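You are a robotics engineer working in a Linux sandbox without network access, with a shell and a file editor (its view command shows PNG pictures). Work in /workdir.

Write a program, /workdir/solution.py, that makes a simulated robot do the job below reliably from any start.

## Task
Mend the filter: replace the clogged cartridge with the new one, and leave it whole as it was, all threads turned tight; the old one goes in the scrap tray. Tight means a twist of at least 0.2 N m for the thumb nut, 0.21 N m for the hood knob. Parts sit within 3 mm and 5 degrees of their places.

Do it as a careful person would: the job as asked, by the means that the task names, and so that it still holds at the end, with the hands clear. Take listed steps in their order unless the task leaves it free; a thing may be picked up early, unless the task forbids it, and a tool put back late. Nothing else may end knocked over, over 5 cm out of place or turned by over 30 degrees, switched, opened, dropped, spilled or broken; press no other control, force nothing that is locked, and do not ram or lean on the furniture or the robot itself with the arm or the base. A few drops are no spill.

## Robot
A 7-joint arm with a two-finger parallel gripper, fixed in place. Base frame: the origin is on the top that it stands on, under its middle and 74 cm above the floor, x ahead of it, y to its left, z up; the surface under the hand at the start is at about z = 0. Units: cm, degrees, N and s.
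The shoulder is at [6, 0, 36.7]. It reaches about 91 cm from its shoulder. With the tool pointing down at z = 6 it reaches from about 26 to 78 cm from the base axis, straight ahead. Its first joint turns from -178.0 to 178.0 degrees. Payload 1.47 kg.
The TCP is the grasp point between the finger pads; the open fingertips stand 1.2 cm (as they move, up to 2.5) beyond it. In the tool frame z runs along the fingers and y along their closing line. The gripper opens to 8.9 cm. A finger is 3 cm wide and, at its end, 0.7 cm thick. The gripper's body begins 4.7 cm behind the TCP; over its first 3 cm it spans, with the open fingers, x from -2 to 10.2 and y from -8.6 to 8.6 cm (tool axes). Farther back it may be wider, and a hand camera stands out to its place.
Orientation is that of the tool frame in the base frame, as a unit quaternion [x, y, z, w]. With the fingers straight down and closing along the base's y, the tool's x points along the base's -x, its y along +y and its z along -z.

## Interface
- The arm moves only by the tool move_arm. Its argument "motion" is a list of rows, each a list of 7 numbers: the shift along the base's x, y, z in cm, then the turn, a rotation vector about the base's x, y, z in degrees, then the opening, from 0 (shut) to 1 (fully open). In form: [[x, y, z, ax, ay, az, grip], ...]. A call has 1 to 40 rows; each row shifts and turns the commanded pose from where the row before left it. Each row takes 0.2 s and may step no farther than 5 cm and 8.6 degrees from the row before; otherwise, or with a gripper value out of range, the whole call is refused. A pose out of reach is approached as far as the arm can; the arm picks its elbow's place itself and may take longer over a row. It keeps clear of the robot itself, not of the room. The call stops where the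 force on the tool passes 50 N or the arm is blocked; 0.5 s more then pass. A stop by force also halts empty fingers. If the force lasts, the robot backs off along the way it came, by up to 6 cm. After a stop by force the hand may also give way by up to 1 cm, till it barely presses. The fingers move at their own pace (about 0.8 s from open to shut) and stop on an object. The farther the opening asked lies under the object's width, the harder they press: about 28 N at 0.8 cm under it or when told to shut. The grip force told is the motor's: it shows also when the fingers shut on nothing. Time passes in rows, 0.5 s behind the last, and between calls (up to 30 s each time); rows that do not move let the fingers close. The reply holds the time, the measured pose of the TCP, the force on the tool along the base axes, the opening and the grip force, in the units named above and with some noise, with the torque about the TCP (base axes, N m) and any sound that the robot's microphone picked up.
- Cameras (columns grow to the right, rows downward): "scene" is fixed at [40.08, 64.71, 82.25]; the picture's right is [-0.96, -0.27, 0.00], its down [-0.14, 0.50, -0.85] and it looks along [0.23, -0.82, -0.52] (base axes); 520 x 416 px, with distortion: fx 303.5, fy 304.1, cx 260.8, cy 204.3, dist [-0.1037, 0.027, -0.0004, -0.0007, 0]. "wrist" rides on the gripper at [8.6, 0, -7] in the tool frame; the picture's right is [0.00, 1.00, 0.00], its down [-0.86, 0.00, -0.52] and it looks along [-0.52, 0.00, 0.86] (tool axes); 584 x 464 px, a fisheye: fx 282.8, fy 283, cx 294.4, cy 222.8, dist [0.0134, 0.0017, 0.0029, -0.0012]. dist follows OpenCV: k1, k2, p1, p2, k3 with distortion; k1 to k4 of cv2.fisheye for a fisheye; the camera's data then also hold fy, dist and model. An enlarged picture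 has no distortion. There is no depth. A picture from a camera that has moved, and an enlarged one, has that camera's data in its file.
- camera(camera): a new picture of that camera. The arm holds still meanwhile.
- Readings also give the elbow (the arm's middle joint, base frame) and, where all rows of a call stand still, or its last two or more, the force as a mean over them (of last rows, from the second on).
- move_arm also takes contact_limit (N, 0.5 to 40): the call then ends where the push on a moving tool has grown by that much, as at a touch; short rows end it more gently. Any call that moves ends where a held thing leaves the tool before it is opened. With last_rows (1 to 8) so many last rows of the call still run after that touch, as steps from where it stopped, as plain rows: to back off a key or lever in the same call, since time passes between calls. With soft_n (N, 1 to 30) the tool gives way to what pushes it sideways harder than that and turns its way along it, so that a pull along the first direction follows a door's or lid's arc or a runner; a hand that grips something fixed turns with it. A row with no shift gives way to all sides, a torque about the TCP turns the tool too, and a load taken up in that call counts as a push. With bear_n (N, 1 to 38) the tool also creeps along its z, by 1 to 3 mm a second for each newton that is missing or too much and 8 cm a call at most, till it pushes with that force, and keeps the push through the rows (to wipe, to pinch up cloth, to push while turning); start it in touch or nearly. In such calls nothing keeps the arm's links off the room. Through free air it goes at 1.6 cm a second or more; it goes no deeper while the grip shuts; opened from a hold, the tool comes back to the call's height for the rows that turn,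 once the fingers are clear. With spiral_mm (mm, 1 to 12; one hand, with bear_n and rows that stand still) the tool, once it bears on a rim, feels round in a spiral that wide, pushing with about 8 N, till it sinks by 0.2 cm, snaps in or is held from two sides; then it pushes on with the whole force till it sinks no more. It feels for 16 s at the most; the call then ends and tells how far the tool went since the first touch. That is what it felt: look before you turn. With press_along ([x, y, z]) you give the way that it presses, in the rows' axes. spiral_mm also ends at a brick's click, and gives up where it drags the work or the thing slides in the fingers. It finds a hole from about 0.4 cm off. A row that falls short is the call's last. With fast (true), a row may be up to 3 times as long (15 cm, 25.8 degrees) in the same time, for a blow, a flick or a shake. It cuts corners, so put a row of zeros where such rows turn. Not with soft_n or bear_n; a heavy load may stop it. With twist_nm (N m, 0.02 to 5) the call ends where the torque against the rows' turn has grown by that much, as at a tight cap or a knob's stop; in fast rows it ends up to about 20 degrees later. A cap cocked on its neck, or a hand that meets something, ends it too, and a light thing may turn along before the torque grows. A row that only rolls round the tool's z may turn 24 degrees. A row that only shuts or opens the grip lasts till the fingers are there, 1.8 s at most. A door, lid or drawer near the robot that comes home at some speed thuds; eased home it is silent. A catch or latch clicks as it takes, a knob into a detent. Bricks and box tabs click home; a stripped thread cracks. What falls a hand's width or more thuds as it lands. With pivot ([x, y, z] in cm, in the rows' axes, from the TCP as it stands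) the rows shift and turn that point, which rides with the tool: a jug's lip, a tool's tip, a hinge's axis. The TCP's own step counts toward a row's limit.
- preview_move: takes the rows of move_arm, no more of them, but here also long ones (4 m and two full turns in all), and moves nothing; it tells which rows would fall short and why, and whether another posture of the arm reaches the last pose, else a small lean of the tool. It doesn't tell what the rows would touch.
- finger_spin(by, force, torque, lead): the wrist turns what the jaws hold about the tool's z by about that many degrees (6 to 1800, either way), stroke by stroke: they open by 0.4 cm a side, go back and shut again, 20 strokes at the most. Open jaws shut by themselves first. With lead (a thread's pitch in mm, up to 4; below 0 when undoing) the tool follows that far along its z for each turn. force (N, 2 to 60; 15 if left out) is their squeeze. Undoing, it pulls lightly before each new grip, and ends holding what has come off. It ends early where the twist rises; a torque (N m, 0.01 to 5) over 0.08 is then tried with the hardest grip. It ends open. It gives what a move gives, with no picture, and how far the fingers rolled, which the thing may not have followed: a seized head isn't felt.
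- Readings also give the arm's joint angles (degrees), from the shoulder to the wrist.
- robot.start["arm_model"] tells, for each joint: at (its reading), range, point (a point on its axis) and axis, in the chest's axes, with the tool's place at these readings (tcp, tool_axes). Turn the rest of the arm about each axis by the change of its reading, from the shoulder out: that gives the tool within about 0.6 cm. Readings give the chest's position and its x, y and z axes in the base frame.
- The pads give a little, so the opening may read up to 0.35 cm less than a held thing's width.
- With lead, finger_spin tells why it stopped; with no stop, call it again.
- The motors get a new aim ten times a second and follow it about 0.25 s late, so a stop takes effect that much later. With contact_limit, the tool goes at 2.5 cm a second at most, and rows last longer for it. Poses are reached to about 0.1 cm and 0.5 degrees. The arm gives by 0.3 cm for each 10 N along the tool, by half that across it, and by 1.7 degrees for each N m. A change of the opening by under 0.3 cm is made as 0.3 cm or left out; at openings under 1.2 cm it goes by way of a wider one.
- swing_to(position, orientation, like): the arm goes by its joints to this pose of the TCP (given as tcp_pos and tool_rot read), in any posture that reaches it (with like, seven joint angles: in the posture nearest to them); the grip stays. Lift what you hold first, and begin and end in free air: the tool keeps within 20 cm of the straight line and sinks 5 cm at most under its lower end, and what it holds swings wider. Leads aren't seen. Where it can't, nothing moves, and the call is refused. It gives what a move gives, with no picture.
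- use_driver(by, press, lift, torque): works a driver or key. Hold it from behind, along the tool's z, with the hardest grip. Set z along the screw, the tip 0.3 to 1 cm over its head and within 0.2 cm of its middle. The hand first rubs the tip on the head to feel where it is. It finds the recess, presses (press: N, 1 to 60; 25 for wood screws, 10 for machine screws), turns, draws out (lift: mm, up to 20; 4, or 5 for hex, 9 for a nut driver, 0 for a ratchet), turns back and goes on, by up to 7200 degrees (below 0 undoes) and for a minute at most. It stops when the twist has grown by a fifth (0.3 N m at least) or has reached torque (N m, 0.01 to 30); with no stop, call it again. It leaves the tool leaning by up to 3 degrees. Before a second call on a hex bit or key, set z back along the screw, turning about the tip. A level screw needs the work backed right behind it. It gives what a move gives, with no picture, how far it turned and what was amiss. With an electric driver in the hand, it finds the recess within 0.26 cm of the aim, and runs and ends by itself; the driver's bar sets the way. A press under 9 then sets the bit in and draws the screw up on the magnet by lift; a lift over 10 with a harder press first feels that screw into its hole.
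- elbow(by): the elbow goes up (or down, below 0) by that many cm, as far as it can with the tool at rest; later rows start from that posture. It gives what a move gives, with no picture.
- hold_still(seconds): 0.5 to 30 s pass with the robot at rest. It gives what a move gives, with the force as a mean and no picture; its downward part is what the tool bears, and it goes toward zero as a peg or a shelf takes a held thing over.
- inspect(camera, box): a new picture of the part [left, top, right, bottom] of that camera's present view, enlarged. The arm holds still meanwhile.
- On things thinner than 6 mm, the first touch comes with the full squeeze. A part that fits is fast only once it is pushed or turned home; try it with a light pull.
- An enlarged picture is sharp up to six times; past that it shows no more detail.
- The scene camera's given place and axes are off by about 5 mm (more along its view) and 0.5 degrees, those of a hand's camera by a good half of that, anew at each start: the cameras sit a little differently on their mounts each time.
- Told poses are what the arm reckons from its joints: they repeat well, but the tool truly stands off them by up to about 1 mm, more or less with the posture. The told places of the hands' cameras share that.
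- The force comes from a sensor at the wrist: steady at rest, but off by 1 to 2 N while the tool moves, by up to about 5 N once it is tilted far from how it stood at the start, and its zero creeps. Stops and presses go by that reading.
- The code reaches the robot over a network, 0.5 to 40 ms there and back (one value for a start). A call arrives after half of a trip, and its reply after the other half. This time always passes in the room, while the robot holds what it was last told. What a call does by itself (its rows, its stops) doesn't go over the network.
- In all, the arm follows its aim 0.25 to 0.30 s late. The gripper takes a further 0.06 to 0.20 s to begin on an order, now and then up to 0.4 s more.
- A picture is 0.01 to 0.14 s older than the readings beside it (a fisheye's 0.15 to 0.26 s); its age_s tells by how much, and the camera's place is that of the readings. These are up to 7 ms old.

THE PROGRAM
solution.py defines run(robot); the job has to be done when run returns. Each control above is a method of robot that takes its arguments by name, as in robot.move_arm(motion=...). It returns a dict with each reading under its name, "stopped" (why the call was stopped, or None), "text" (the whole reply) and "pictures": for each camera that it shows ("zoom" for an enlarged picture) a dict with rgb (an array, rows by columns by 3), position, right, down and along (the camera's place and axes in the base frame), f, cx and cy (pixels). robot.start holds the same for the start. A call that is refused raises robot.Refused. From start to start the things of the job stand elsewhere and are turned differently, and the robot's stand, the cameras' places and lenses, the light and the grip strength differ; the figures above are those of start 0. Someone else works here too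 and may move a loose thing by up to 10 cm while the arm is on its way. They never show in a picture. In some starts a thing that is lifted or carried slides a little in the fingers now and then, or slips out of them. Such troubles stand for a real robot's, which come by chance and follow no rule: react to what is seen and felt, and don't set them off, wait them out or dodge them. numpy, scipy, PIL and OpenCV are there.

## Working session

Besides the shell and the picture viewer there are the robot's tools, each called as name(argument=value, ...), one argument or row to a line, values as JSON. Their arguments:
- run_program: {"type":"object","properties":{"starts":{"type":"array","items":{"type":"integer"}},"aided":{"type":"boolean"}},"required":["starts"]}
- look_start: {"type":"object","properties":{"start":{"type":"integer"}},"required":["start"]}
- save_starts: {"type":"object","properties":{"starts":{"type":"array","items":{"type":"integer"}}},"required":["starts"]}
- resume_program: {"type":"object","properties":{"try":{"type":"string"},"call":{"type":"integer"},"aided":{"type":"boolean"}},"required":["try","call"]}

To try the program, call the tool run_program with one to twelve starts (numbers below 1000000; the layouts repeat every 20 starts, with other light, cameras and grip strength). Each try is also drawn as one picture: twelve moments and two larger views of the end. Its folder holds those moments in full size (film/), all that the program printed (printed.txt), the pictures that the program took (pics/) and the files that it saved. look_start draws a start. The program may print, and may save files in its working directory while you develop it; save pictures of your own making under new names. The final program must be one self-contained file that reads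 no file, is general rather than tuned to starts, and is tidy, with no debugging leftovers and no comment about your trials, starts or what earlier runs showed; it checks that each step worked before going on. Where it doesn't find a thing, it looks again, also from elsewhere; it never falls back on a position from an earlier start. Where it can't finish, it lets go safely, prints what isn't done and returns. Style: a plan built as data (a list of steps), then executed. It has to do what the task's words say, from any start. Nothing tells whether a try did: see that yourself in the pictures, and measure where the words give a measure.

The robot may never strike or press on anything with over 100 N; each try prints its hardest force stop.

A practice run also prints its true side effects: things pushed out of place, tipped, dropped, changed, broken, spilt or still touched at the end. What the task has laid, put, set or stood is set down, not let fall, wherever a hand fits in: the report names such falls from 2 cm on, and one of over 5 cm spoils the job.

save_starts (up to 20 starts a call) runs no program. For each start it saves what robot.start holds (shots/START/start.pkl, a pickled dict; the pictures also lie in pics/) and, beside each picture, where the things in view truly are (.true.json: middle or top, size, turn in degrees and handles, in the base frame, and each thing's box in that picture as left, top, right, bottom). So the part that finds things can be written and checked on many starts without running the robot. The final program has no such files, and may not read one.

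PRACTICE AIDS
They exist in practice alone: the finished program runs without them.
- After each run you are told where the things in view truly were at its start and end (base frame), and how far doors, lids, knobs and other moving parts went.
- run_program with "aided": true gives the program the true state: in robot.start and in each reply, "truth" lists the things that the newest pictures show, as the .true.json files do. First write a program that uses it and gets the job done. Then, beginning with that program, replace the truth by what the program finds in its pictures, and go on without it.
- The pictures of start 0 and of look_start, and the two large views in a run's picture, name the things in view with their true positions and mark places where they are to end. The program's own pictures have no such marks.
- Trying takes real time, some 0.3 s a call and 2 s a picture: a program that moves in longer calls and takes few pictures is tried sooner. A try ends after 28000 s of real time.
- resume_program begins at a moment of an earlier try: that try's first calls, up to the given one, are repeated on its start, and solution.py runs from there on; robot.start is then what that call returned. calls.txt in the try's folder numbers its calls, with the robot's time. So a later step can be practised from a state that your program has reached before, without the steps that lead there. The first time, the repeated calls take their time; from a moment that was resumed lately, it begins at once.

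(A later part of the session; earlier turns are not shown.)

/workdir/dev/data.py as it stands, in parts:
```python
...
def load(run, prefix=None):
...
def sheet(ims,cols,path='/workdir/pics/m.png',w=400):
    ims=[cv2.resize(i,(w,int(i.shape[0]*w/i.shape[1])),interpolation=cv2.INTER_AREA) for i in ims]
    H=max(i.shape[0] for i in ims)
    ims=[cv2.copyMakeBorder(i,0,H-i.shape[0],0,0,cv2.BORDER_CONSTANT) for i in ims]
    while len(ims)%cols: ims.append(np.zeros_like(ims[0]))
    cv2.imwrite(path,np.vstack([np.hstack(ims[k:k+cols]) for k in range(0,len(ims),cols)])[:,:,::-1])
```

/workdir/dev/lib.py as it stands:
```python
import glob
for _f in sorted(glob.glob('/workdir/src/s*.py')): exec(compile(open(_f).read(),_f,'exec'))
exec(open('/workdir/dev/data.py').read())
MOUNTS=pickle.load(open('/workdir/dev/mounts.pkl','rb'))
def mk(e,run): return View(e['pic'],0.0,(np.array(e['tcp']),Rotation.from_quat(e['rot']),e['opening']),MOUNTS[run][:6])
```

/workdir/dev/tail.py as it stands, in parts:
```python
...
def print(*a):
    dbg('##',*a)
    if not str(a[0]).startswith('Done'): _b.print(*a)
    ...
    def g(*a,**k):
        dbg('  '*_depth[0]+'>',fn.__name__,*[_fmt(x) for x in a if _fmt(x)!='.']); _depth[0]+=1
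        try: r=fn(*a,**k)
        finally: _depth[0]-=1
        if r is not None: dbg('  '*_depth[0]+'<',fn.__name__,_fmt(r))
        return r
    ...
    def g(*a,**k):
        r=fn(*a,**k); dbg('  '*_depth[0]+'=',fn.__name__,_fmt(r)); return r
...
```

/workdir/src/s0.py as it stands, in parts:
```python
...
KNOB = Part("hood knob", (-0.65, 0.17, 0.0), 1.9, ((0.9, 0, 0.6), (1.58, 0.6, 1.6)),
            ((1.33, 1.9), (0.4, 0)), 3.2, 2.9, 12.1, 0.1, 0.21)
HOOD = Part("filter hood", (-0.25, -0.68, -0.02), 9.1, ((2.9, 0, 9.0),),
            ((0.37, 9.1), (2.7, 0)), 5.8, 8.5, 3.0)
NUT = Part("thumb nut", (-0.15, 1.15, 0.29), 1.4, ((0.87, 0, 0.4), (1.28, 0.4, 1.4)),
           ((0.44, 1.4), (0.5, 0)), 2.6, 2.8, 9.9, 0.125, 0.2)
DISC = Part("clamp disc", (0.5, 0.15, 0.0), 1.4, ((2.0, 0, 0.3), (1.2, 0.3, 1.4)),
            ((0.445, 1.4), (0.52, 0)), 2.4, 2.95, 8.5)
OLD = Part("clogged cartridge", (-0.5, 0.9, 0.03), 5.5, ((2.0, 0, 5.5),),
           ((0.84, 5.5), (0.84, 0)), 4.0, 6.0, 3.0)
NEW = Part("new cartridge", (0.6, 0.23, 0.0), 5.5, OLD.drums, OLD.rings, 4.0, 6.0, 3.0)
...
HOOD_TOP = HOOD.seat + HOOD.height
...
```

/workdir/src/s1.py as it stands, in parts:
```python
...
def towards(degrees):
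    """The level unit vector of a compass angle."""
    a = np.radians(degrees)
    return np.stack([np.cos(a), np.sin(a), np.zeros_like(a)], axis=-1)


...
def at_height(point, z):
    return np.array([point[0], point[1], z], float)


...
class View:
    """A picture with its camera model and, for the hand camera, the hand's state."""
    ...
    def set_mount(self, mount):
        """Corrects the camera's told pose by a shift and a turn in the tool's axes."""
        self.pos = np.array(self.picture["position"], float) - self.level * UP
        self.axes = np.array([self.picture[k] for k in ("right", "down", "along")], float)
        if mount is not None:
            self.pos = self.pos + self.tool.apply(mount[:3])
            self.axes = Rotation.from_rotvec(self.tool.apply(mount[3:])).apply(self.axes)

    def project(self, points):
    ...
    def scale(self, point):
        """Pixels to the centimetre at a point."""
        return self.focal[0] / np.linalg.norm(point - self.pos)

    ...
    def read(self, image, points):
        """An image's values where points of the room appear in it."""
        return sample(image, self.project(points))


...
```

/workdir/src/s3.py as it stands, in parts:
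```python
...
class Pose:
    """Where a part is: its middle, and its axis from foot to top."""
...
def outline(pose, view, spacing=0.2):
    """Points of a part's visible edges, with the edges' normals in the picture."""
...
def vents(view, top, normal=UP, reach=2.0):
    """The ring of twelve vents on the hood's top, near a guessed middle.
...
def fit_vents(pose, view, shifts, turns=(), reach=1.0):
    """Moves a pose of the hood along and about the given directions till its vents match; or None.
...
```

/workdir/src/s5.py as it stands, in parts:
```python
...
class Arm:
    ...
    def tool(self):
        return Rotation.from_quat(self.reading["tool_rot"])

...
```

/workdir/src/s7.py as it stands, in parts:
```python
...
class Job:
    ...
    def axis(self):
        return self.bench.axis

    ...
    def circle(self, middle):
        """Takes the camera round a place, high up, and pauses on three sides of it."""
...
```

```bash
cd /workdir; n=$(grep -n "Done: tighten the thumb nut" runs/024_start6/dbg.txt | head -1 | cut -d: -f1); sed -n "$((n-40)),$((n+60))p" runs/024_start6/dbg.txt | cut -c1-200
```

```text
  . 386 t590 [46.07, -16.99, 18.41] h63 p-0.1 F [-0.2, 0.2, -0.3] Tz -0.02 o 8.88 0.0 
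  . 387 inspect
     TRUTH thumb nut [46.0, -17.0, 10.6] yaw -42.0 tilt 0
  = snap (mb nut@[ 45.98 -17.05   9.8 ] lean 0/0, 0.80, 88)
  = snap (mb nut@[ 46.   -16.98   9.91] lean 0/0, 0.87, 88)
  = has_colour True
< seen_on_rod mb nut@[ 46.   -16.98   9.91] lean 0/0
## Done: screw on the thumb nut
> grip_on_rod thumb nut 59.65
  . 388 t591 [46.07, -16.99, 18.39] h60 p-0.2 F [0.0, 0.3, 0.0] Tz -0.01 o 8.88 0.0 
  > seen_on_rod thumb nut
    . 389 t592 [46.07, -16.99, 18.39] h60 p-0.2 F [0.0, 0.4, -0.1] Tz -0.01 o 8.88 0.0 
    . 390 inspect
    = snap (mb nut@[ 45.98 -17.05   9.79] lean 0/0, 0.84, 88)
    = snap (mb nut@[ 46.01 -17.     9.89] lean 0/0, 0.83, 88)
    = has_colour True
  < seen_on_rod mb nut@[ 46.01 -17.     9.89] lean 0/0
  . 391 t593 [46.07, -16.99, 18.39] h60 p-0.2 F [-0.1, 0.3, -0.1] Tz -0.01 o 8.88 0.0 
  > reach_for thumb nut [ 45.98 -17.05  12.7 ] True
    . 392 t594 [46.07, -16.99, 18.39] h60 p-0.2 F [-0.2, 0.5, -0.1] Tz -0.01 o 4.14 0.1 
    . 393 t597 [45.99, -17.02, 12.72] h60 p-0.2 F [0.0, 0.1, 0.0] Tz -0.01 o 4.14 0.0 contact_limit=5 
    . 394 t598 [45.97, -17.01, 12.71] h60 p-0.2 F [-0.6, 0.2, 0.1] Tz -0.02 o 2.52 27.8 
  < reach_for True
< grip_on_rod 9.90
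. 395 t599 [45.97, -17.01, 12.71] h57 p-0.2 F [-0.9, 0.8, 0.6] Tz 0.14 o 2.52 27.7 
. 396 t600 [45.97, -17.01, 12.71] h54 p-0.2 F [-0.8, 0.9, 1.2] Tz 0.14 o 2.52 28.0 
. 397 t600 [45.97, -17.01, 12.71] h51 p-0.1 F [-0.7, -0.4, 0.2] Tz 0.25 o 2.52 28.2 
. 398 t601 [45.98, -16.99, 12.71] h48 p-0.2 F [-0.3, -0.2, -0.2] Tz 0.31 o 2.55 28.4 
. 399 t602 [45.98, -17.0, 12.7] h45 p-0.2 F [-0.2, 0.1, -0.1] Tz 0.26 o 2.55 27.9 
. 400 t603 [46.0, -16.98, 12.7] h42 p-0.2 F [0.2, 0.0, -0.2] Tz 0.25 o 2.55 27.9 
. 401 t604 [46.01, -16.97, 12.71] h39 p-0.2 F [1.9, -0.5, 0.0] Tz 0.23 o 2.59 27.9 
. 402 t604 [45.98, -17.01, 12.7] h36 p-0.3 F [-1.1, 1.0, 0.1] Tz 0.24 o 2.59 27.7 
. 403 t606 [45.95, -17.03, 12.71] h33 p-0.3 F [-0.7, -0.2, 0.0] Tz 0.08 o 2.59 27.7 
. 404 t606 [45.99, -17.0, 12.71] h30 p0.1 F [-2.0, -1.2, -0.7] Tz 0.13 o 2.59 28.1 
. 405 t607 [46.04, -16.97, 12.71] h27 p-0.1 F [0.3, 0.0, -0.1] Tz 0.1 o 2.55 28.5 
. 406 t608 [46.04, -16.97, 12.72] h24 p-0.0 F [-0.1, 0.3, -0.2] Tz -0.03 o 2.52 27.6 
. 407 t609 [46.04, -16.98, 12.72] h21 p-0.0 F [-0.3, 0.0, -0.1] Tz 0.18 o 2.52 28.2 
. 408 t609 [46.07, -16.97, 12.75] h18 p-0.0 F [0.4, -0.8, -0.1] Tz 0.27 o 2.52 27.7 
. 409 t611 [46.06, -16.99, 12.77] h18 p-0.0 F [-0.1, 0.0, -0.3] Tz -0.02 o 4.25 0.1 
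. 410 t612 [45.98, -17.0, 21.0] h18 p0.1 F [-0.4, 0.3, -0.3] Tz -0.02 o 4.25 0.1 
## Done: tighten the thumb nut
> fetch filter hood 17.65
  > locate filter hood
    > examine filter hood [ 55.06 -22.28   4.55]
      > close_view filter hood [ 55.06 -22.28   4.55] 17.65
        . 411 t614 [55.13, -22.3, 21.04] h18 p-0.1 F [-0.2, -0.2, -0.1] Tz -0.02 o 7.77 0.0 
        . 412 t616 [55.1, -22.25, 16.17] h18 p0.0 F [0.1, 0.1, 0.2] Tz -0.02 o 7.73 0.1 contact_limit=6 
        . 413 t617 [55.1, -22.25, 16.19] h18 p0.0 F [-0.4, 0.3, 0.2] Tz -0.01 o 7.77 0.0 
        . 414 t618 [55.1, -22.24, 16.19] h18 p0.0 F [-0.3, 0.2, 0.2] Tz -0.02 o 7.77 0.0 
        . 415 inspect
           TRUTH new cartridge [46.0, -17.1, 5.7] yaw -171.0 tilt 0
      < close_view .
      > standing_in filter hood [ 55.06 -22.28   4.55]
        = fit_vents (r hood@[ 55.08 -22.28   0.  ] lean 0/0, -0.28)
      < standing_in r hood@[ 55.08 -22.28   0.  ] lean 0/0
    < examine r hood@[ 55.08 -22.28   0.  ] lean 0/0
  < locate r hood@[ 55.08 -22.28   0.  ] lean 0/0
  > reach_for filter hood [ 55.08 -22.28   8.5 ]
    . 416 t619 [55.1, -22.25, 16.19] h18 p0.0 F [-0.2, 0.3, 0.0] Tz -0.02 o 7.36 0.1 
    . 417 t623 [55.17, -22.29, 8.51] h18 p0.0 F [-0.2, 0.2, 0.2] Tz 0.0 o 7.33 0.0 contact_limit=5 
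    . 418 t625 [55.18, -22.28, 8.52] h18 p-0.0 F [-0.1, 0.6, 0.2] Tz 0.0 o 5.85 16.5 
  < reach_for True
  . 419 t626 [55.1, -22.22, 22.53] h18 p-0.1 F [-0.2, 0.3, -1.7] Tz -0.02 o 5.85 16.5 
> lower_onto_rod filter hood 17.97
  . 420 t628 [46.04, -16.97, 22.57] h18 p0.0 F [-0.1, 0.5, -1.4] Tz -0.03 o 5.85 17.0 
  > in_hand filter hood
    . 421 inspect
       TRUTH filter hood [46.0, -17.0, 18.6] yaw -180.0 tilt 0
    . 422 t628 [46.06, -16.99, 22.57] h18 p0.0 F [0.0, 0.3, -1.3] Tz -0.02 o 5.85 16.6 
    = snap (r hood@[ 46.04 -16.97  14.2 ] lean 0/0, 0.48, 186)
    = fit_vents (r hood@[ 45.73 -17.07  13.98] lean 1/18, 0.05)
  < in_hand ([-0.34 -0.03  8.59], 0.00)
  . 423 t629 [46.39, -16.96, 22.7] h18 p-0.0 F [0.0, 0.3, -1.6] Tz -0.02 o 5.85 16.3 
  . 424 t634 [46.39, -16.98, 12.55] h18 p0.0 F [-0.3, 0.2, -1.3] Tz -0.02 o 5.85 17.4 contact_limit=6 stopped in row 22: the force on the tool changed b
< lower_onto_rod [0.33 0.08 8.59]
> work_down filter hood [0.33 0.08 8.59] 3.30
  . 425 t635 [46.3, -16.97, 12.4] h18 p-0.0 F [-4.2, 2.0, 5.8] Tz -0.02 o 5.85 16.3 bear_n=8 
  . 426 t637 [46.31, -16.98, 12.42] h18 p-0.0 F [-0.6, 0.2, -1.6] Tz -0.02 o 5.85 16.7 contact_limit=3 stopped in row 3: the force on the tool changed by
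  . 427 t639 [46.2, -16.94, 11.79] h18 p0.0 F [-0.3, -0.5, 0.0] Tz -0.03 o 5.85 16.4 bear_n=8 spiral_mm=3 stopped in row 3: it sank and bears again, or is h
  . 428 t640 [46.2, -16.94, 11.79] h18 p0.0 F [-0.4, 0.2, 0.0] Tz -0.01 o 5.85 17.1 contact_limit=3 stopped in row 3: the force on the tool changed by
< work_down True
. 429 t641 [46.2, -16.93, 11.78] h18 p0.0 F [-0.1, -0.2, -0.3] Tz -0.02 o 7.4 0.1 
> seen_on_rod filter hood
  . 430 t643 [45.99, -17.0, 19.14] h18 p0.0 F [-0.1, 0.3, 0.0] Tz -0.02 o 8.88 0.2 
  . 431 inspect
     TRUTH filter hood [46.2, -17.0, 8.0] yaw 179.0 tilt 3
  = snap (r hood@[ 45.98 -17.05   3.45] lean 0/0, 0.56, 209)
  = fit_vents (r hood@[ 45.98 -17.05   3.52] lean 0/0, -0.92)
< seen_on_rod r hood@[ 45.98 -17.05   3.52] lean 0/0
> fetch filter hood 18.06
  > grip_on_rod filter hood 18.06
    . 432 t644 [45.99, -17.01, 19.13] h18 p0.0 F [-0.4, 0.2, -0.3] Tz -0.03 o 8.88 0.1 
    > seen_on_rod filter hood
      . 433 t645 [45.99, -17.01, 19.13] h18 p0.0 F [-0.2, 0.5, -0.2] Tz -0.02 o 8.88 0.1 
      . 434 inspect
      = snap (r hood@[ 45.98 -17.05   3.46] lean 0/0, 0.58, 209)
      = fit_vents None
    . 435 t646 [45.97, -17.06, 20.94] h18 p0.0 F [-0.1, 0.2, 0.2] Tz 0.0 o 8.88 0.1 
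    . 436 t647 [46.05, -17.0, 20.98] h-7 p-0.0 F [-0.3, 0.2, 0.0] Tz -0.01 o 8.88 0.1 
    . 437 t648 [46.05, -17.03, 19.11] h-7 p-0.0 F [-0.2, 0.3, -0.2] Tz -0.01 o 8.88 0.0 
    > seen_on_rod filter hood
```

```bash
cd /workdir; sed -n "562,610p" runs/024_start18/dbg.txt | cut -c1-200; echo; sed -n "150,170p" runs/024_start18/dbg.txt | cut -c1-200
```

```text
> fetch thumb nut -20.39
  > locate thumb nut
    > examine thumb nut [49.15 -5.29  0.7 ]
      > close_view thumb nut [49.15 -5.29  0.7 ] -20.39
        . 329 t516 [55.9, -17.01, 20.98] h-20 p-0.1 F [0.0, -0.6, -0.1] Tz -0.02 o 8.88 0.0 
        . 330 t517 [49.09, -5.27, 20.93] h4 p0.2 F [-0.1, 0.2, -0.1] Tz -0.01 o 4.61 0.1 
        . 331 t523 [49.2, -5.34, 8.44] h4 p0.1 F [0.2, -0.3, -0.1] Tz -0.01 o 4.61 0.1 contact_limit=6 
        . 332 t524 [49.18, -5.33, 8.45] h4 p0.2 F [0.0, -0.3, -0.2] Tz -0.01 o 4.61 0.0 
        . 333 t525 [49.18, -5.33, 8.45] h4 p0.2 F [0.2, -0.4, 0.0] Tz -0.01 o 4.61 0.0 
        . 334 inspect
      < close_view .
      > standing_in thumb nut [49.15 -5.29  0.7 ]
        = snap (mb nut@[49.13 -5.3   0.  ] lean 0/0, 0.85, 88)
        = snap (mb nut@[48.9  -5.29  1.4 ] lean 180/0, 0.42, 131)
        = has_colour True
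      < standing_in mb nut@[49.13 -5.3   0.  ] lean 0/0
    < examine mb nut@[49.13 -5.3   0.  ] lean 0/0
  < locate mb nut@[49.13 -5.3   0.  ] lean 0/0
  > reach_for thumb nut [49.13 -5.3   2.8 ]
    . 335 t526 [49.17, -5.31, 8.45] h4 p0.1 F [-0.1, 0.0, -0.2] Tz 0.0 o 4.2 0.1 
    . 336 t529 [49.14, -5.37, 2.81] h4 p0.1 F [0.0, -0.3, 0.2] Tz -0.01 o 4.2 0.0 contact_limit=5 
    . 337 t531 [49.12, -5.37, 2.81] h4 p0.1 F [-0.1, -0.4, 0.2] Tz -0.01 o 2.59 18.4 
  < reach_for True
  . 338 t532 [49.1, -5.3, 15.55] h4 p0.0 F [-0.4, 0.1, -0.2] Tz -0.01 o 2.16 0.1 stopped in row 5: the held thing left the tool; th
> recover thumb nut
## The thumb nut slipped out of the fingers; looking for it.
  . 340 t536 [49.07, -5.23, 20.96] h4 p-0.1 F [-0.1, 0.0, 0.3] Tz -0.01 o 2.16 0.1 
  > search thumb nut [49.1  -5.3  15.58]
    . 341 t537 [49.04, -5.29, 31.98] h4 p0.0 F [0.3, -0.6, -0.5] Tz 0.0 o 2.16 0.0 
    . 342 t541 [47.92, -0.45, 31.96] h104 p-0.1 F [-0.1, -0.4, 0.1] Tz -0.01 o 8.88 0.0 
    . 343 camera
       TRUTH thumb nut [49.8, 0.2, 0.7] yaw 106.0 tilt 180
    . 344 t544 [54.05, -5.97, 32.04] h-6 p-0.1 F [-0.1, 0.0, -0.2] Tz -0.01 o 8.88 0.0 
    . 345 camera
    . 346 t548 [46.93, -9.84, 32.03] h-116 p0.0 F [0.1, -0.2, -0.2] Tz -0.01 o 8.88 0.0 
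    . 347 camera
    = colour_spots ([49.6  0.2  0.7])
    > examine thumb nut [49.6  0.2  0.7]
      > close_view thumb nut [49.6  0.2  0.7] -116.16
        . 348 t552 [49.62, 0.12, 24.93] h-50 p-0.0 F [0.0, -0.4, -0.1] Tz -0.01 o 4.63 0.0 
        . 349 t559 [49.65, 0.13, 8.25] h-50 p-0.2 F [0.0, -0.2, -0.4] Tz -0.01 o 4.63 0.0 contact_limit=6 
        . 350 t560 [49.66, 0.13, 8.29] h-50 p0.0 F [0.1, -0.2, -0.3] Tz -0.01 o 4.63 0.1 
        . 351 t561 [49.66, 0.13, 8.29] h-50 p0.0 F [0.2, -0.1, -0.3] Tz 0.0 o 4.63 0.2 
        . 352 inspect
      < close_view .
      > standing_in thumb nut [49.6  0.2  0.7]
        = snap (mb nut@[49.72  0.08  0.  ] lean 0/0, 0.70, 88)
        = snap (mb nut@[49.61  0.2   1.4 ] lean 180/0, 0.99, 131)
    . 353 t563 [49.65, 0.12, 31.96] h-50 p0.1 F [0.4, 0.0, 0.1] Tz -0.02 o 4.63 0.0 

    . 111 t155 [55.95, -16.93, 15.62] h73 p0.1 F [-2.5, 2.6, 0.3] Tz 0.03 o 3.12 18.3 
    . 112 t156 [56.0, -17.02, 15.6] h73 p-0.3 F [-0.1, 0.0, -0.1] Tz 0.0 o 4.25 0.0 
    . 113 t158 [55.95, -17.03, 15.59] h-107 p-0.0 F [0.4, 0.3, 0.3] Tz 0.0 o 4.25 0.1 
    . 114 t159 [55.93, -16.99, 15.58] h-107 p-0.1 F [-0.1, 0.1, 0.0] Tz 0.0 o 3.12 18.5 
    . 115 t161 [55.97, -16.93, 15.62] h73 p-0.2 F [-0.8, 1.4, -0.1] Tz 0.01 o 3.12 18.3 
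    . 116 t162 [55.99, -16.96, 15.64] h73 p-0.0 F [-1.6, 2.2, -0.1] Tz 0.01 o 3.12 18.5 
    . 117 t164 [55.94, -17.02, 16.38] h73 p-0.1 F [0.1, -0.1, -0.5] Tz 0.0 o 3.12 18.2 contact_limit=5 
  . 118 t165 [55.93, -17.04, 17.03] h73 p-0.1 F [0.2, 0.0, -0.8] Tz 0.0 o 3.12 18.3 contact_limit=15 
> park hood knob ([57.96 -5.15  0.  ], 34.92)
  > set_down hood knob [57.96 -5.15  0.  ] 34.92
    . 119 t166 [58.01, -5.17, 17.02] h35 p-0.1 F [0.4, -0.1, -0.5] Tz 0.01 o 3.12 18.3 
    . 120 t172 [58.13, -5.19, 4.53] h35 p-0.0 F [0.2, -0.2, -0.3] Tz 0.0 o 2.83 0.0 contact_limit=6 stopped in row 26: the held thing left the tool; t
> recover hood knob
## The hood knob slipped out of the fingers; looking for it.
  . 122 t177 [58.01, -5.15, 20.98] h35 p-0.0 F [-0.2, 0.0, -0.6] Tz 0.0 o 2.83 0.0 
  > search hood knob [58.13 -5.19  4.56]
    . 123 t178 [58.1, -5.18, 31.93] h35 p-0.0 F [0.0, -0.1, -0.1] Tz 0.0 o 2.83 0.1 
    . 124 t181 [56.79, -0.34, 31.99] h105 p-0.0 F [0.1, 0.2, -0.1] Tz 0.0 o 8.83 0.0 
    . 125 camera
       TRUTH hood knob [58.1, -5.8, 1.0] yaw -40.0 tilt 0
    . 126 t185 [63.17, -5.66, 31.97] h-5 p-0.3 F [0.0, -0.1, -0.5] Tz 0.0 o 8.83 0.1 
```

```bash
cd /workdir; cat dev/data.py; cat >> dev/lib.py <<'EOF'
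def zooms(run):
    rec=pickle.load(open(f'/workdir/runs/{run}/rec.pkl','rb')); Z=pickle.load(open(f'/workdir/runs/{run}/zooms.pkl','rb'))
    out=[]
    for z in Z:
        r=rec[z['call']][2]; p=dict(r['pictures']['zoom']); p['rgb']=cv2.imdecode(p['rgb'],1)
        v=View(p,z['level'],(z['hand'][0],Rotation.from_quat(z['hand'][1]),z['hand'][2]),z['mount'])
        out.append({**z,'view':v,'truth':{t['name']:t for t in r.get('truth') or []}})
    return out
PARTS={p.name:p for p in (KNOB,HOOD,NUT,DISC,OLD,NEW)}
def draw(v,poses,size=400):
    im=np.ascontiguousarray(v.rgb.copy())
    for pose,c in zip(poses,[(255,0,0),(0,255,0),(255,255,0),(0,255,255)]):
        for u in v.project(outline(pose,v,0.12)[0]): cv2.circle(im,(int(round(u[0])),int(round(u[1]))),1,c,-1)
    return cv2.resize(im,(size,size),interpolation=cv2.INTER_AREA)
EOF
cat > dev/a1.py <<'EOF'
exec(open('dev/lib.py').read())
np.set_printoptions(suppress=True,precision=3)
for s in (1,2,3,6,10,14,16,18):
    Z=zooms(f'024_start{s}')
    cal=[z for z in Z if z['who']=='measure_filter']
    top=cal[0]['point']
    S=[(z['view'],vents(z['view'],top)) for z in cal]; S=[x for x in S if x[1]]
    first=S[0][1][3]
    def misses(x):
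        out=[]
        for view,(_,pixels,angles,_) in S:
            view.set_mount(x[:6])
            dots=at_height(x[6:8],HOOD_TOP+x[10])+x[9]*towards(first+x[8]+np.round((angles-first)/30)*30)
            out.append((view.project(dots)-pixels).ravel()/view.scale(top))
        return np.concatenate(out+[x[:3]*0.02,x[3:6],[x[10]*1]])
    b=least_squares(misses,np.r_[np.zeros(6),top[:2],0,2.31,0],loss='soft_l1',f_scale=0.01,x_scale=[.1]*3+[.005]*3+[.1,.1,1,.01,.1])
    mt=[z for z in Z if z['mount'] is not None][0]['mount']
    print(s,'ring',b.x[9].round(3),'mount',b.x[:3],'used',mt[:3],'res',np.median(abs(b.fun)).round(4),'level',round(cal[0]['level'],2))
    for z in Z:
        if z['who']=='in_hand' and z['part']=='filter hood':
            v=z['view']; ahead,side,down=v.tool.as_matrix().T
            for m in (mt,b.x[:6]):
                v.set_mount(m); keep=VENT_RING
                if m is not mt: VENT_RING=b.x[9]
                pose=Pose(HOOD,v.tcp+down*(HOOD.hold-HOOD.height/2),-down)
                f=fit_vents(pose,v,np.array([ahead,side,down])); g=fit_vents(pose,v,np.array([ahead,down]),[side])
                print('    in hand',f and v.tool.inv().apply(f[0].middle-pose.middle), g and (v.tool.inv().apply(g[0].top-pose.top),np.degrees(g[0].axis@ahead).round(1)),'truth',np.array(z['truth']['filter hood']['centre'])-pose.middle)
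                VENT_RING=keep
EOF
python3 dev/a1.py
```

```text
import pickle, glob, cv2, numpy as np
def load(run, prefix=None):
    L=pickle.load(open(run+'/log.pkl','rb')); out=[]
    for e in L:
        if prefix and not e['tag'].startswith(prefix): continue
        e['pic']['rgb']=cv2.imdecode(e['pic']['rgb'],cv2.IMREAD_COLOR)
        e['reading']=dict(tcp_pos=e['tcp'],tool_rot=e['rot'],opening=e['opening'])
        e['T']={t['name']:t for t in e['truth']}
        out.append(e)
    return out
RUNS=sorted(glob.glob('/workdir/runs/011_*')+glob.glob('/workdir/runs/013_*'))
def sheet(ims,cols,path='/workdir/pics/m.png',w=400):
    ims=[cv2.resize(i,(w,int(i.shape[0]*w/i.shape[1])),interpolation=cv2.INTER_AREA) for i in ims]
    H=max(i.shape[0] for i in ims)
    ims=[cv2.copyMakeBorder(i,0,H-i.shape[0],0,0,cv2.BORDER_CONSTANT) for i in ims]
    while len(ims)%cols: ims.append(np.zeros_like(ims[0]))
    cv2.imwrite(path,np.vstack([np.hstack(ims[k:k+cols]) for k in range(0,len(ims),cols)])[:,:,::-1])
1 ring 2.309 mount [0.123 0.363 0.114] used [0.131 0.363 0.108] res 0.0066 level -0.01
    in hand [ 0.039  0.043 -0.14 ] (array([-0.04 , -0.   , -0.087]), np.float64(0.1)) truth [0.057 0.075 0.16 ]
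    in hand [ 0.037  0.043 -0.135] (array([-0.041, -0.   , -0.083]), np.float64(0.1)) truth [0.057 0.075 0.16 ]
2 ring 2.313 mount [-0.082 -0.032  0.497] used [-0.101 -0.031  0.511] res 0.0037 level -0.01
    in hand [-0.035  0.082 -0.119] (array([-0.012,  0.   , -0.152]), np.float64(-0.6)) truth [-0.027 -0.049  0.06 ]
    in hand [-0.031  0.082 -0.13 ] (array([-0.007,  0.   , -0.163]), np.float64(-0.6)) truth [-0.027 -0.049  0.06 ]
3 ring 2.301 mount [-0.053  0.197  0.527] used [-0.003  0.202  0.492] res 0.0053 level 0.03
    in hand [ 0.022 -0.052 -0.118] (array([ 0.066, -0.   , -0.145]), np.float64(0.0)) truth [0.025 0.087 0.12 ]
    in hand [ 0.01  -0.053 -0.09 ] (array([ 0.054, -0.   , -0.118]), np.float64(-0.1)) truth [0.025 0.087 0.12 ]
6 ring 2.307 mount [ 0.424  0.077 -0.222] used [ 0.444  0.078 -0.237] res 0.0059 level -0.0
    in hand [-0.071  0.062 -0.018] (array([-0.221,  0.   ,  0.095]), np.float64(0.7)) truth [-0.04 -0.03 -0.02]
    in hand [-0.076  0.062 -0.006] (array([-0.224, -0.   ,  0.105]), np.float64(0.6)) truth [-0.04 -0.03 -0.02]
    in hand [-0.148  0.08   0.215] (array([ 0.1  , -0.   ,  0.008]), np.float64(-3.8)) truth [ 0.163 -0.042 -0.17 ]
    in hand [-0.152  0.08   0.225] (array([0.097, 0.   , 0.017]), np.float64(-3.8)) truth [ 0.163 -0.042 -0.17 ]
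10 ring 2.304 mount [ 0.335  0.396 -0.239] used [ 0.372  0.395 -0.266] res 0.0053 level 0.03
    in hand [ 0.089  0.01  -0.121] (array([ 0.078, -0.   , -0.112]), np.float64(0.2)) truth [0.091 0.116 0.07 ]
    in hand [ 0.081  0.012 -0.101] (array([ 0.059, -0.   , -0.083]), np.float64(0.2)) truth [0.091 0.116 0.07 ]
14 ring 2.294 mount [ 0.114 -0.002 -0.1  ] used [ 0.212 -0.008 -0.172] res 0.0046 level 0.02
    in hand [ 0.029  0.046 -0.166] (array([-0.038, -0.   , -0.115]), np.float64(0.4)) truth [-0.016  0.091  0.16 ]
    in hand [ 0.009  0.048 -0.113] (array([ 0.021, -0.   , -0.125]), np.float64(-0.3)) truth [-0.016  0.091  0.16 ]
16 ring 2.288 mount [-0.085 -0.001  0.454] used [0.045 0.003 0.359] res 0.0057 level -0.02
    in hand [ 0.068  0.083 -0.183] (array([-0.163,  0.   , -0.021]), np.float64(1.0)) truth [-0.071 -0.017  0.15 ]
    in hand [ 0.036  0.083 -0.107] (array([-0.186,  0.   ,  0.048]), np.float64(0.7)) truth [-0.071 -0.017  0.15 ]
    in hand [-0.079  0.096  0.124] (array([-0.216,  0.   ,  0.277]), np.float64(-3.3)) truth [ 0.166  0.197 -0.2  ]
    in hand [-0.099  0.093  0.168] (array([ 0.137, -0.   ,  0.074]), np.float64(-5.3)) truth [ 0.166  0.197 -0.2  ]
    in hand [-0.045  0.06   0.165] (array([-0.074, -0.   ,  0.15 ]), np.float64(-2.6)) truth [ 0.117  0.084 -0.18 ]
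    in hand [-0.108  0.058  0.231] (array([-0.107,  0.   ,  0.227]), np.float64(-2.6)) truth [ 0.117  0.084 -0.18 ]
18 ring 2.318 mount [-0.093 -0.081  0.134] used [-0.14  -0.085  0.168] res 0.0071 level -0.03
```

```bash
cd /workdir; n=$(grep -n "Done: tighten the thumb nut" runs/024_start6/dbg.txt | head -1 | cut -d: -f1); sed -n "$((n+61)),$((n+112))p" runs/024_start6/dbg.txt | cut -c1-180 | grep -v inspect; echo ------;  n=$(grep -n "Done: tighten the thumb nut" runs/024_start16/dbg.txt | head -1 | cut -d: -f1); m=$(grep -n "Done: put on the hood" runs/024_start16/dbg.txt | head -1 | cut -d: -f1); sed -n "$((n+20)),${m}p" runs/024_start16/dbg.txt | grep -E "TRUTH|bear|contact|in_hand|fit_vents|work_down" | cut -c1-170
```

```text
      . 438 t649 [46.05, -17.04, 19.13] h-7 p-0.0 F [0.1, 0.2, -0.2] Tz -0.01 o 8.88 0.2 
      = snap (r hood@[ 45.98 -17.05   3.44] lean 0/0, 0.70, 209)
      = fit_vents (r hood@[ 45.98 -17.05   3.5 ] lean 0/0, -0.79)
    < seen_on_rod r hood@[ 45.98 -17.05   3.5 ] lean 0/0
    . 440 t650 [46.05, -17.04, 19.13] h-7 p-0.0 F [-0.5, 0.4, -0.4] Tz -0.01 o 8.88 0.1 
    > reach_for filter hood [ 45.98 -17.05  12.  ] False
      . 441 t651 [46.05, -17.04, 19.12] h-7 p-0.0 F [-0.2, 0.2, 0.0] Tz -0.02 o 7.4 0.0 
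      . 442 t654 [45.99, -17.06, 12.07] h-7 p-0.1 F [-0.4, 0.3, 0.2] Tz -0.01 o 7.4 0.1 contact_limit=5 
      . 443 t656 [46.02, -16.99, 12.1] h-7 p-0.1 F [-1.6, 2.9, 1.1] Tz 0.02 o 5.81 16.9 
    < reach_for True
  < grip_on_rod 3.50
  . 444 t661 [46.03, -17.08, 22.61] h-7 p0.1 F [-0.6, 0.3, -1.4] Tz -0.01 o 5.81 16.0 contact_limit=15 
> lower_onto_rod filter hood -6.94
  . 445 t662 [46.03, -17.05, 22.62] h-7 p0.1 F [-0.4, 0.4, -1.4] Tz -0.02 o 5.81 16.5 
  > in_hand filter hood
       TRUTH filter hood [46.2, -17.1, 18.5] yaw 180.0 tilt 3
    . 447 t663 [46.03, -17.05, 22.62] h-7 p0.1 F [-0.6, 0.7, -1.4] Tz -0.01 o 5.81 16.4 
    = snap (r hood@[ 46.05 -17.07  13.95] lean 0/131, 0.53, 185)
    = fit_vents (r hood@[ 46.74 -17.16  14.13] lean 4/171, 0.49)
  < in_hand ([ 0.7  -0.    8.49], -3.80)
  . 448 t664 [45.88, -17.08, 22.6] h-7 p-3.6 F [-0.4, 0.0, -1.2] Tz -0.01 o 5.81 16.2 
  . 449 t669 [45.94, -17.04, 12.03] h-7 p-3.6 F [-0.5, 0.4, -1.2] Tz -0.02 o 5.81 16.2 contact_limit=6 stopped in row 23: the force on the tool changed b
< lower_onto_rod [-0.14  0.02  8.52]
> work_down filter hood [-0.14  0.02  8.52] 3.30
  . 450 t670 [46.01, -17.01, 11.97] h-7 p-3.4 F [-1.6, 2.2, 7.6] Tz -0.01 o 5.81 16.5 bear_n=8 
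  . 451 t671 [45.92, -17.04, 11.83] h-7 p-3.2 F [-0.4, 0.1, -1.0] Tz -0.01 o 5.77 16.0 contact_limit=3 stopped in row 3: the force on the tool changed by
  . 452 t681 [46.0, -16.93, 11.49] h-7 p-3.1 F [0.0, -0.4, 0.2] Tz -0.01 o 5.77 15.9 bear_n=8 spiral_mm=3 stopped in row 3: it sank and bears again, or is h
  . 453 t682 [46.02, -17.0, 11.48] h-7 p-2.8 F [0.9, 0.3, 0.0] Tz -0.02 o 5.77 15.8 contact_limit=3 stopped in row 3: the force on the tool changed by
< work_down True
. 454 t683 [45.96, -16.88, 11.47] h-7 p-2.8 F [-0.3, 0.0, 0.3] Tz -0.02 o 7.36 0.2 
> seen_on_rod filter hood
  . 455 t684 [45.91, -16.89, 20.98] h-7 p-3.1 F [-0.4, 0.2, -0.3] Tz -0.02 o 7.33 0.0 
  . 456 t685 [45.92, -17.05, 21.05] h-7 p-0.2 F [-0.2, 0.5, -0.1] Tz -0.02 o 8.84 0.1 
  . 457 t686 [45.91, -17.01, 19.11] h-7 p-0.0 F [-0.3, 0.2, -0.2] Tz -0.02 o 8.84 0.1 
     TRUTH filter hood [45.7, -16.9, 8.0] yaw -179.0 tilt 5
  = snap (r hood@[ 45.98 -17.05   3.6 ] lean 0/0, 0.50, 209)
  = fit_vents None
> recover filter hood
## The filter hood slipped out of the fingers; looking for it.
  . 460 t690 [45.95, -17.01, 21.03] h-7 p0.1 F [-0.5, -0.1, 0.3] Tz -0.01 o 8.84 0.0 
  > seen_on_rod filter hood
    . 461 t691 [45.99, -17.03, 19.09] h-7 p-0.0 F [-0.5, 0.2, 0.4] Tz -0.01 o 8.84 0.0 
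    = snap (r hood@[ 45.98 -17.05   3.6 ] lean 0/0, 0.46, 209)
    = fit_vents None
  > search filter hood [ 45.91 -17.01  19.11]
    . 463 t692 [45.92, -17.02, 32.06] h-7 p0.1 F [0.0, 0.4, 0.1] Tz -0.01 o 8.84 0.0 
    . 464 t696 [45.97, -11.95, 31.97] h90 p0.0 F [-0.5, 0.1, -0.1] Tz -0.01 o 8.84 0.0 
    . 465 camera
------
  > in_hand filter hood
       TRUTH filter hood [46.0, -7.1, 18.7] yaw 180.0 tilt 0
    = fit_vents (r hood@[45.91 -7.35 14.02] lean 1/66, 0.90)
  < in_hand ([-0.32  0.01  8.47], 0.00)
  . 415 t649 [46.17, -6.88, 12.28] h56 p0.0 F [0.0, -0.3, -1.5] Tz 0.0 o 5.84 16.9 contact_limit=6 stopped in row 23: the force on the tool changed b
> work_down filter hood [0.16 0.27 8.47] 3.30
  . 416 t650 [46.2, -6.79, 11.76] h56 p-0.1 F [-4.0, 0.0, 8.0] Tz 0.0 o 5.84 16.5 bear_n=8 
  . 417 t652 [46.21, -6.77, 11.51] h56 p0.0 F [0.1, -0.4, -1.5] Tz 0.0 o 5.84 17.1 contact_limit=3 stopped in row 4: the force on the tool changed by
< work_down True
     TRUTH filter hood [46.2, -6.8, 8.0] yaw 178.0 tilt 4
  = fit_vents (r hood@[46.09 -7.03  3.55] lean 0/0, -2.24)
      = fit_vents (r hood@[46.09 -7.03  3.54] lean 0/0, -2.19)
      . 426 t662 [46.12, -7.03, 12.1] h56 p0.0 F [0.4, -0.8, 0.2] Tz 0.01 o 7.4 0.2 contact_limit=5 
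  . 428 t669 [46.05, -7.01, 22.66] h56 p-0.1 F [0.0, -0.6, -1.9] Tz 0.01 o 5.8 16.7 contact_limit=15 
  > in_hand filter hood
       TRUTH filter hood [46.2, -6.8, 18.5] yaw 178.0 tilt 4
    = fit_vents (r hood@[46.21 -6.75 13.87] lean 3/-125, -2.27)
  < in_hand ([ 0.3  -0.    8.79], -3.40)
  . 433 t677 [46.13, -6.91, 12.5] h56 p-3.3 F [-1.4, -0.6, -0.5] Tz 0.0 o 5.8 17.2 contact_limit=6 stopped in row 23: the force on the tool changed b
> work_down filter hood [0.12 0.18 8.79] 3.30
  . 434 t678 [46.15, -6.91, 12.07] h56 p-3.3 F [-0.2, -0.8, -0.4] Tz 0.0 o 5.8 16.9 bear_n=8 
  . 435 t679 [46.14, -6.9, 12.06] h56 p-3.3 F [-0.4, -0.5, 0.4] Tz 0.01 o 5.8 16.7 contact_limit=3 stopped in row 3: the force on the tool changed by
< work_down True
     TRUTH filter hood [46.1, -6.9, 8.0] yaw 177.0 tilt 3
  = fit_vents (r hood@[46.09 -7.03  3.5 ] lean 0/0, -2.65)
      = fit_vents (r hood@[46.09 -7.03  3.51] lean 0/0, -2.64)
      . 446 t692 [46.11, -7.0, 12.04] h56 p-0.1 F [0.3, -0.9, 0.2] Tz 0.01 o 7.4 0.0 contact_limit=5 
  . 448 t699 [46.11, -6.98, 22.64] h56 p-0.1 F [0.0, -0.5, -1.8] Tz 0.01 o 5.84 16.2 contact_limit=15 
  > in_hand filter hood
       TRUTH filter hood [46.2, -6.9, 18.5] yaw 177.0 tilt 3
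    = fit_vents (r hood@[46.26 -6.71 13.99] lean 2/-123, -2.42)
  < in_hand ([0.34 0.   8.64], -2.60)
  . 453 t707 [46.13, -6.92, 12.05] h56 p-2.7 F [-0.2, -0.4, -1.7] Tz 0.01 o 5.8 16.1 contact_limit=6 stopped in row 23: the force on the tool changed b
> work_down filter hood [0.03 0.05 8.65] 3.30
  . 454 t708 [46.09, -6.94, 11.6] h56 p-2.7 F [-3.3, -0.2, 8.1] Tz 0.01 o 5.8 16.8 bear_n=8 
  . 455 t709 [46.07, -6.93, 11.5] h56 p-0.1 F [0.1, -0.6, -1.6] Tz 0.01 o 5.8 16.5 contact_limit=3 stopped in row 3: the force on the tool changed by
< work_down True
     TRUTH filter hood [46.0, -7.0, 7.6] yaw 176.0 tilt 0
  = fit_vents (r hood@[46.09 -7.03  2.98] lean 0/0, -4.04)
```

```bash
cd /workdir; cat dev/x1.py; cat dev/mk.sh; python3 - <<'EOF'
exec(open('dev/lib.py').read())
Z=zooms('024_start18')
ex=[z for z in Z if z['who']=='close_view']
z=[z for z in ex if z['part']=='thumb nut'][2]
print(z['truth'])
sheet([z['view'].rgb for z in [z for z in ex if z['part']=='thumb nut'][1:5]],4,w=350)
EOF
tail -5 runs/024_start18/printed.txt; head -c 1500 runs/024_start1/calls.txt
```

```text
def run(robot):
    a=Arm(robot); F=np.array([45.96,-12.03,0]); az=bearing(F); P=NUT
    def yaw():
        r=robot.inspect(camera='wrist',box=[200,130,390,320]); return [t['yaw'] for t in r['truth'] if t['name']==P.name]
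    def grip(h):
        a.release(P.width+1.0); a.go(heading=h); a.grip(P.width,True)
    def turn(by,step,lim):
        h=a.heading; n=int(abs(by)/step)
        st=a.send([[0,0,0,0,0,np.sign(by)*step]]*n,twist_nm=lim); a.take_over(h+by/2)
        return (round(a.heading-h,1), a.reading['wrist_torque'][2], (st or '')[:17])
    a.go(at_height(F,18),az+60,gap=4.2,rest=1); a.go(at_height(F,12.7)); print('start',yaw())
    def ty(): return [t['yaw'] for t in a.reading['truth'] if t['name']==P.name][0]
    def sweep(h,by,step):
        grip(h); out=[(ty(),a.reading['wrist_torque'][2],a.reading['opening'])]
        for k in range(int(abs(by)/step)):
            a.move(heading=a.heading+np.sign(by)*step); out.append((ty(),a.reading['wrist_torque'][2],a.reading['opening']))
        print('h',round(h),by,' '.join('%d:%d'%(y,round(t*100)) for y,t,o in out), 'open',sorted({o for y,t,o in out}))
    sweep(az-30,45,3)
    sweep(az+60,-90,3)
    sweep(az+50,-60,3)
    sweep(az+40,-60,3)
    sweep(az-30,60,3)
    sweep(az+60,-90,3)
    sweep(az-30,60,3)
#!/bin/bash
cd /workdir; cat src/s*.py "$@" > solution.py; python3 -m pyflakes solution.py 2>/dev/null | head; python3 -c "import ast;ast.parse(open('solution.py').read())"
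{'new cartridge': {'name': 'new cartridge', 'centre': [56.0, -17.1, 5.8], 'size': [4.0, 4.0, 5.5], 'yaw': -31.0, 'tilt': 0, 'foot_top_z': [3.0, 8.5]}, 'clamp disc': {'name': 'clamp disc', 'centre': [56.0, -17.0, 9.2], 'size': [4.0, 4.0, 1.4], 'yaw': 177.0, 'tilt': 0, 'foot_top_z': [8.5, 9.9]}, 'filter hood': {'name': 'filter hood', 'centre': [67.3, -13.0, 4.6], 'size': [5.8, 5.8, 9.1], 'yaw': -180.0, 'tilt': 0, 'foot_top_z': [0.0, 9.1]}, 'thumb nut': {'name': 'thumb nut', 'centre': [49.8, 0.2, 0.7], 'size': [2.6, 2.6, 1.4], 'yaw': 106.0, 'tilt': 180, 'foot_top_z': [0.0, 1.4]}, 'hood knob': {'name': 'hood knob', 'centre': [58.1, -5.8, 1.0], 'size': [3.2, 3.2, 1.9], 'yaw': -40.0, 'tilt': 0, 'foot_top_z': [0.0, 1.9]}, 'clogged cartridge': {'name': 'clogged cartridge', 'centre': [39.1, -15.5, 3.2], 'size': [4.0, 4.0, 5.5], 'yaw': 179.0, 'tilt': 0, 'foot_top_z': [0.4, 5.9]}, 'scrap': {'name': 'scrap', 'top': [39.5, -15.5, 0.4], 'size': [12.4, 9.4], 'yaw': 180.0}, 'scrap tray': {'name': 'scrap tray', 'centre': [39.5, -15.5, 1.5], 'size': [13.0, 10.0, 3.0], 'yaw': 180.0, 'tilt': 0, 'foot_top_z': [0.0, 3.0]}, 'leaflet': {'name': 'leaflet', 'centre': [20.3, -33.4, 13.3], 'size': [42.0, 19.3, 26.5], 'yaw': 180.0, 'tilt': 0, 'foot_top_z': [0.0, 26.5]}}
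The hood knob slipped out of the fingers; looking for it.
The clamp disc slipped out of the fingers; looking for it.
The thumb nut slipped out of the fingers; looking for it.
Stopped: the thumb nut was not found. Not done: screw on the thumb nut; tighten the thumb nut; put on the hood; turn the hood as it was; screw on the hood knob; tighten the hood knob
1 0.1 s camera
2 0.1 s camera
3 4.0 s swing_to
4 5.2 s move_arm
5 5.2 s inspect
6 6.9 s move_arm
7 10.8 s move_arm
8 11.6 s move_arm
9 12.9 s move_arm
10 14.1 s move_arm
11 14.1 s inspect
12 15.7 s move_arm
13 16.9 s move_arm
14 16.9 s inspect
15 18.1 s move_arm
16 19.3 s move_arm
17 19.4 s inspect
18 20.4 s move_arm
19 21.9 s move_arm
20 22.0 s inspect
21 23.4 s move_arm
22 24.9 s move_arm
23 25.0 s inspect
24 26.2 s move_arm
25 27.4 s move_arm
26 27.4 s inspect
27 28.9 s move_arm
28 30.2 s move_arm
29 30.3 s camera
30 30.4 s inspect
31 34.2 s move_arm
32 34.2 s camera
33 34.3 s inspect
34 38.1 s move_arm
35 38.1 s camera
36 38.2 s inspect
37 42.5 s move_arm
38 47.6 s move_arm
39 48.8 s move_arm
40 49.8 s move_arm
41 49.8 s inspect
42 51.6 s move_arm
43 53.6 s move_arm
44 54.7 s move_arm
45 54.8 s camera
46 58.2 s move_arm
47 59.6 s move_arm
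48 60.7 s move_arm
49 60.8 s inspect
50 61.6 s move_arm
51 62.8 s move_arm
52 65.8 s move_arm
53 67.5 s move_arm
54 69.8 s move_arm
55 71.4 s move_arm
56 73.5 s move_arm
57 74.7 s move_arm
58 77.0 s move_arm
59 78.6 s move_arm
60 80.9 s move_arm
61 82.2 s move_arm
62 84.4 s move_arm
63 86.0 s move_arm
64 88.2 s move_arm
65 89.6 s move_arm
66 91.7 s move_arm
67 92.7 s move_arm
68 94.9 s move_arm
69 96.2 s move_arm
70 98.4 s move_arm
71 99.8 s move_arm
72 102.0 s move_arm
73 103.4 s move_arm
74 105.5 s move_arm
75 106.5 s move_arm
76 108.7 s move_arm
77 110.1 s move_arm
78 112.2 s move_arm
79 113.6 s move_arm
80 115.8 s move_arm
81 117.2 s
```

View /workdir/pics/m.png

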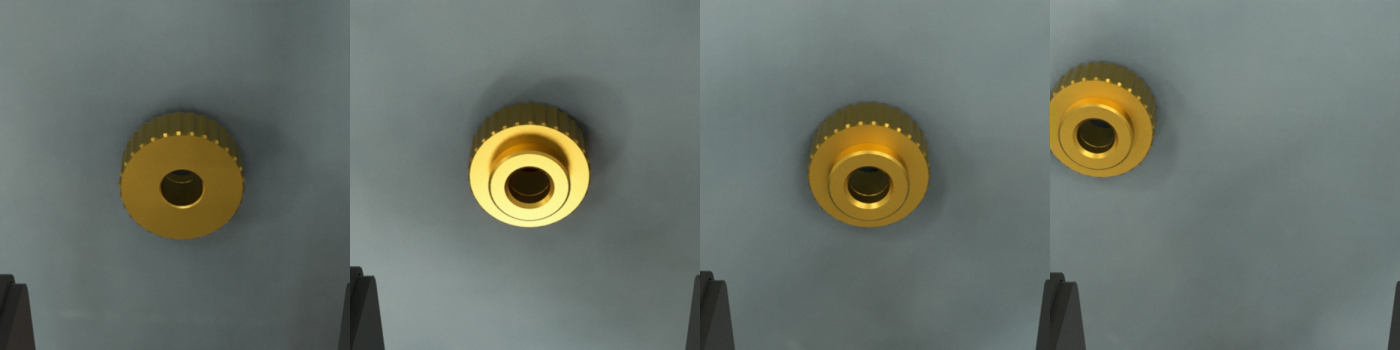

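```bash
cd /workdir; python3 - <<'EOF'
import pickle
r=pickle.load(open('runs/024_start1/rec.pkl','rb'))
s=r[0][2]; print([k for k in s]); print(s['arm_model']); print(r[5][2]['text'])
EOF
grep -n "Done\|TRUTH" runs/024_start1/dbg.txt | cut -c1-120 | head -60; grep -n -A2 "Done" runs/024_start1/dbg.txt | grep -E "^\S+\s*\. [0-9]+" | cut -c1-40 | head -20
```

```text
['stopped', 'text', 'clock', 'tcp_pos', 'tool_rot', 'wrist_force', 'wrist_torque', 'opening', 'finger_force', 'joint angles', 'elbow', 'chest position', 'chest axes', 'truth', 'pictures', 'arm_model']
{'at': [-47.39, -15.16, 21.06, 117.93, 5.53, 76.31, 151.78], 'range': [[-175.0, 175.0], [-116.0, 118.0], [-175.0, 175.0], [-3.0, 181.0], [-175.0, 175.0], [-95.0, 178.0], [-175.0, 175.0]], 'point': [[6.0, 0.0, 0.0], [6.0, 0.0, 0.0], [0.81, 5.64, 28.28], [5.4, 3.44, 29.57], [36.66, -12.55, 28.96], [36.66, -12.55, 28.96], [43.35, -16.16, 19.26]], 'axis': [[0.0, 0.0, 1.0], [0.736, 0.677, 0.0], [-0.177, 0.1925, 0.9652], [0.452, 0.8871, -0.094], [0.8554, -0.4609, -0.2365], [0.4742, 0.8804, -0.0004], [0.0, -0.0005, -1.0]], 'slides': [False, False, False, False, False, False, False], 'tcp': [43.35, -16.17, 4.28], 'tool_axes': [[-1.0, 0.0016, 0.0], [0.0016, 1.0, -0.0005], [0.0, -0.0005, -1.0]]}
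3.71 times; it has an f, cx and cy of its own
2:   TRUTH new cartridge [54.3, 10.9, 2.8] yaw 86.0 tilt 0
3:   TRUTH filter hood [56.0, -7.0, 7.6] yaw -180.0 tilt 0
4:   TRUTH hood knob [56.0, -7.0, 13.1] yaw -180.0 tilt 0
5:   TRUTH scrap tray [39.5, -5.5, 1.5] yaw -180.0 tilt 0
37:## Done: find the filter
66:## Done: find the scrap tray and the new cartridge
164:         TRUTH hood knob [68.1, -7.1, 1.0] yaw 148.0 tilt 0
173:## Done: take off the hood knob
188:         TRUTH thumb nut [56.0, -7.0, 10.6] yaw 180.0 tilt 0
214:         TRUTH filter hood [62.0, 3.4, 4.6] yaw -180.0 tilt 0
215:         TRUTH clogged cartridge [56.0, -7.0, 5.8] yaw -180.0 tilt 0
222:## Done: take off the hood
228:     TRUTH clamp disc [56.0, -7.0, 9.2] yaw 180.0 tilt 0
335:         TRUTH thumb nut [65.3, -14.8, 0.7] yaw -136.0 tilt 0
344:## Done: take off the thumb nut
386:         TRUTH clamp disc [48.3, -16.2, 0.7] yaw -176.0 tilt 0
395:## Done: take off the clamp disc
426:   TRUTH clogged cartridge [39.0, -5.1, 16.9] yaw -178.0 tilt 0
441:         TRUTH clogged cartridge [39.0, -5.1, 3.2] yaw -179.0 tilt 0
453:## Done: put the clogged cartridge in the scrap tray
480:       TRUTH new cartridge [55.8, -6.9, 16.8] yaw 86.0 tilt 0
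494:     TRUTH new cartridge [55.9, -7.0, 5.8] yaw 86.0 tilt 0
499:## Done: put on the new cartridge
528:       TRUTH clamp disc [55.9, -6.9, 14.8] yaw -176.0 tilt 0
542:     TRUTH clamp disc [55.9, -7.0, 9.2] yaw -176.0 tilt 0
547:## Done: put on the clamp disc
576:       TRUTH thumb nut [56.1, -7.2, 14.8] yaw -31.0 tilt 0
637:     TRUTH thumb nut [56.0, -7.0, 10.6] yaw -21.0 tilt 0
642:## Done: screw on the thumb nut
679:## Done: tighten the thumb nut
689:           TRUTH new cartridge [55.9, -7.0, 5.7] yaw 86.0 tilt 0
706:       TRUTH filter hood [56.0, -7.0, 18.7] yaw -180.0 tilt 0
720:     TRUTH filter hood [56.0, -7.0, 7.6] yaw 180.0 tilt 0
724:## Done: put on the hood
739:## Done: turn the hood as it was
769:       TRUTH hood knob [56.1, -7.0, 15.0] yaw -74.0 tilt 0
834:     TRUTH hood knob [56.0, -7.0, 13.1] yaw -91.0 tilt 0
839:## Done: screw on the hood knob
863:## Done: tighten the hood knob
38-. 27 t29 [56.0, -6.7, 32.01] h-107 p-
39-. 28 t30 [53.78, -11.51, 31.97] h-117
68-  . 42 t52 [54.59, 11.37, 29.9] h2 p-
175-  . 119 t177 [68.1, -7.14, 30.0] h44
224-  . 140 t213 [62.17, 3.19, 30.01] h-
346-  . 231 t358 [65.27, -14.79, 30.01] 
396-. 253 t394 [48.32, -16.27, 30.09] h-
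397-. 254 t395 [56.08, -7.07, 30.01] h-1
644-  . 377 t597 [56.02, -7.09, 21.02] h
726-  . 421 t652 [55.98, -7.06, 31.93] h
841-  . 499 t780 [56.01, -7.25, 20.92] h
865-  . 513 t796 [55.96, -7.35, 20.96] h
```

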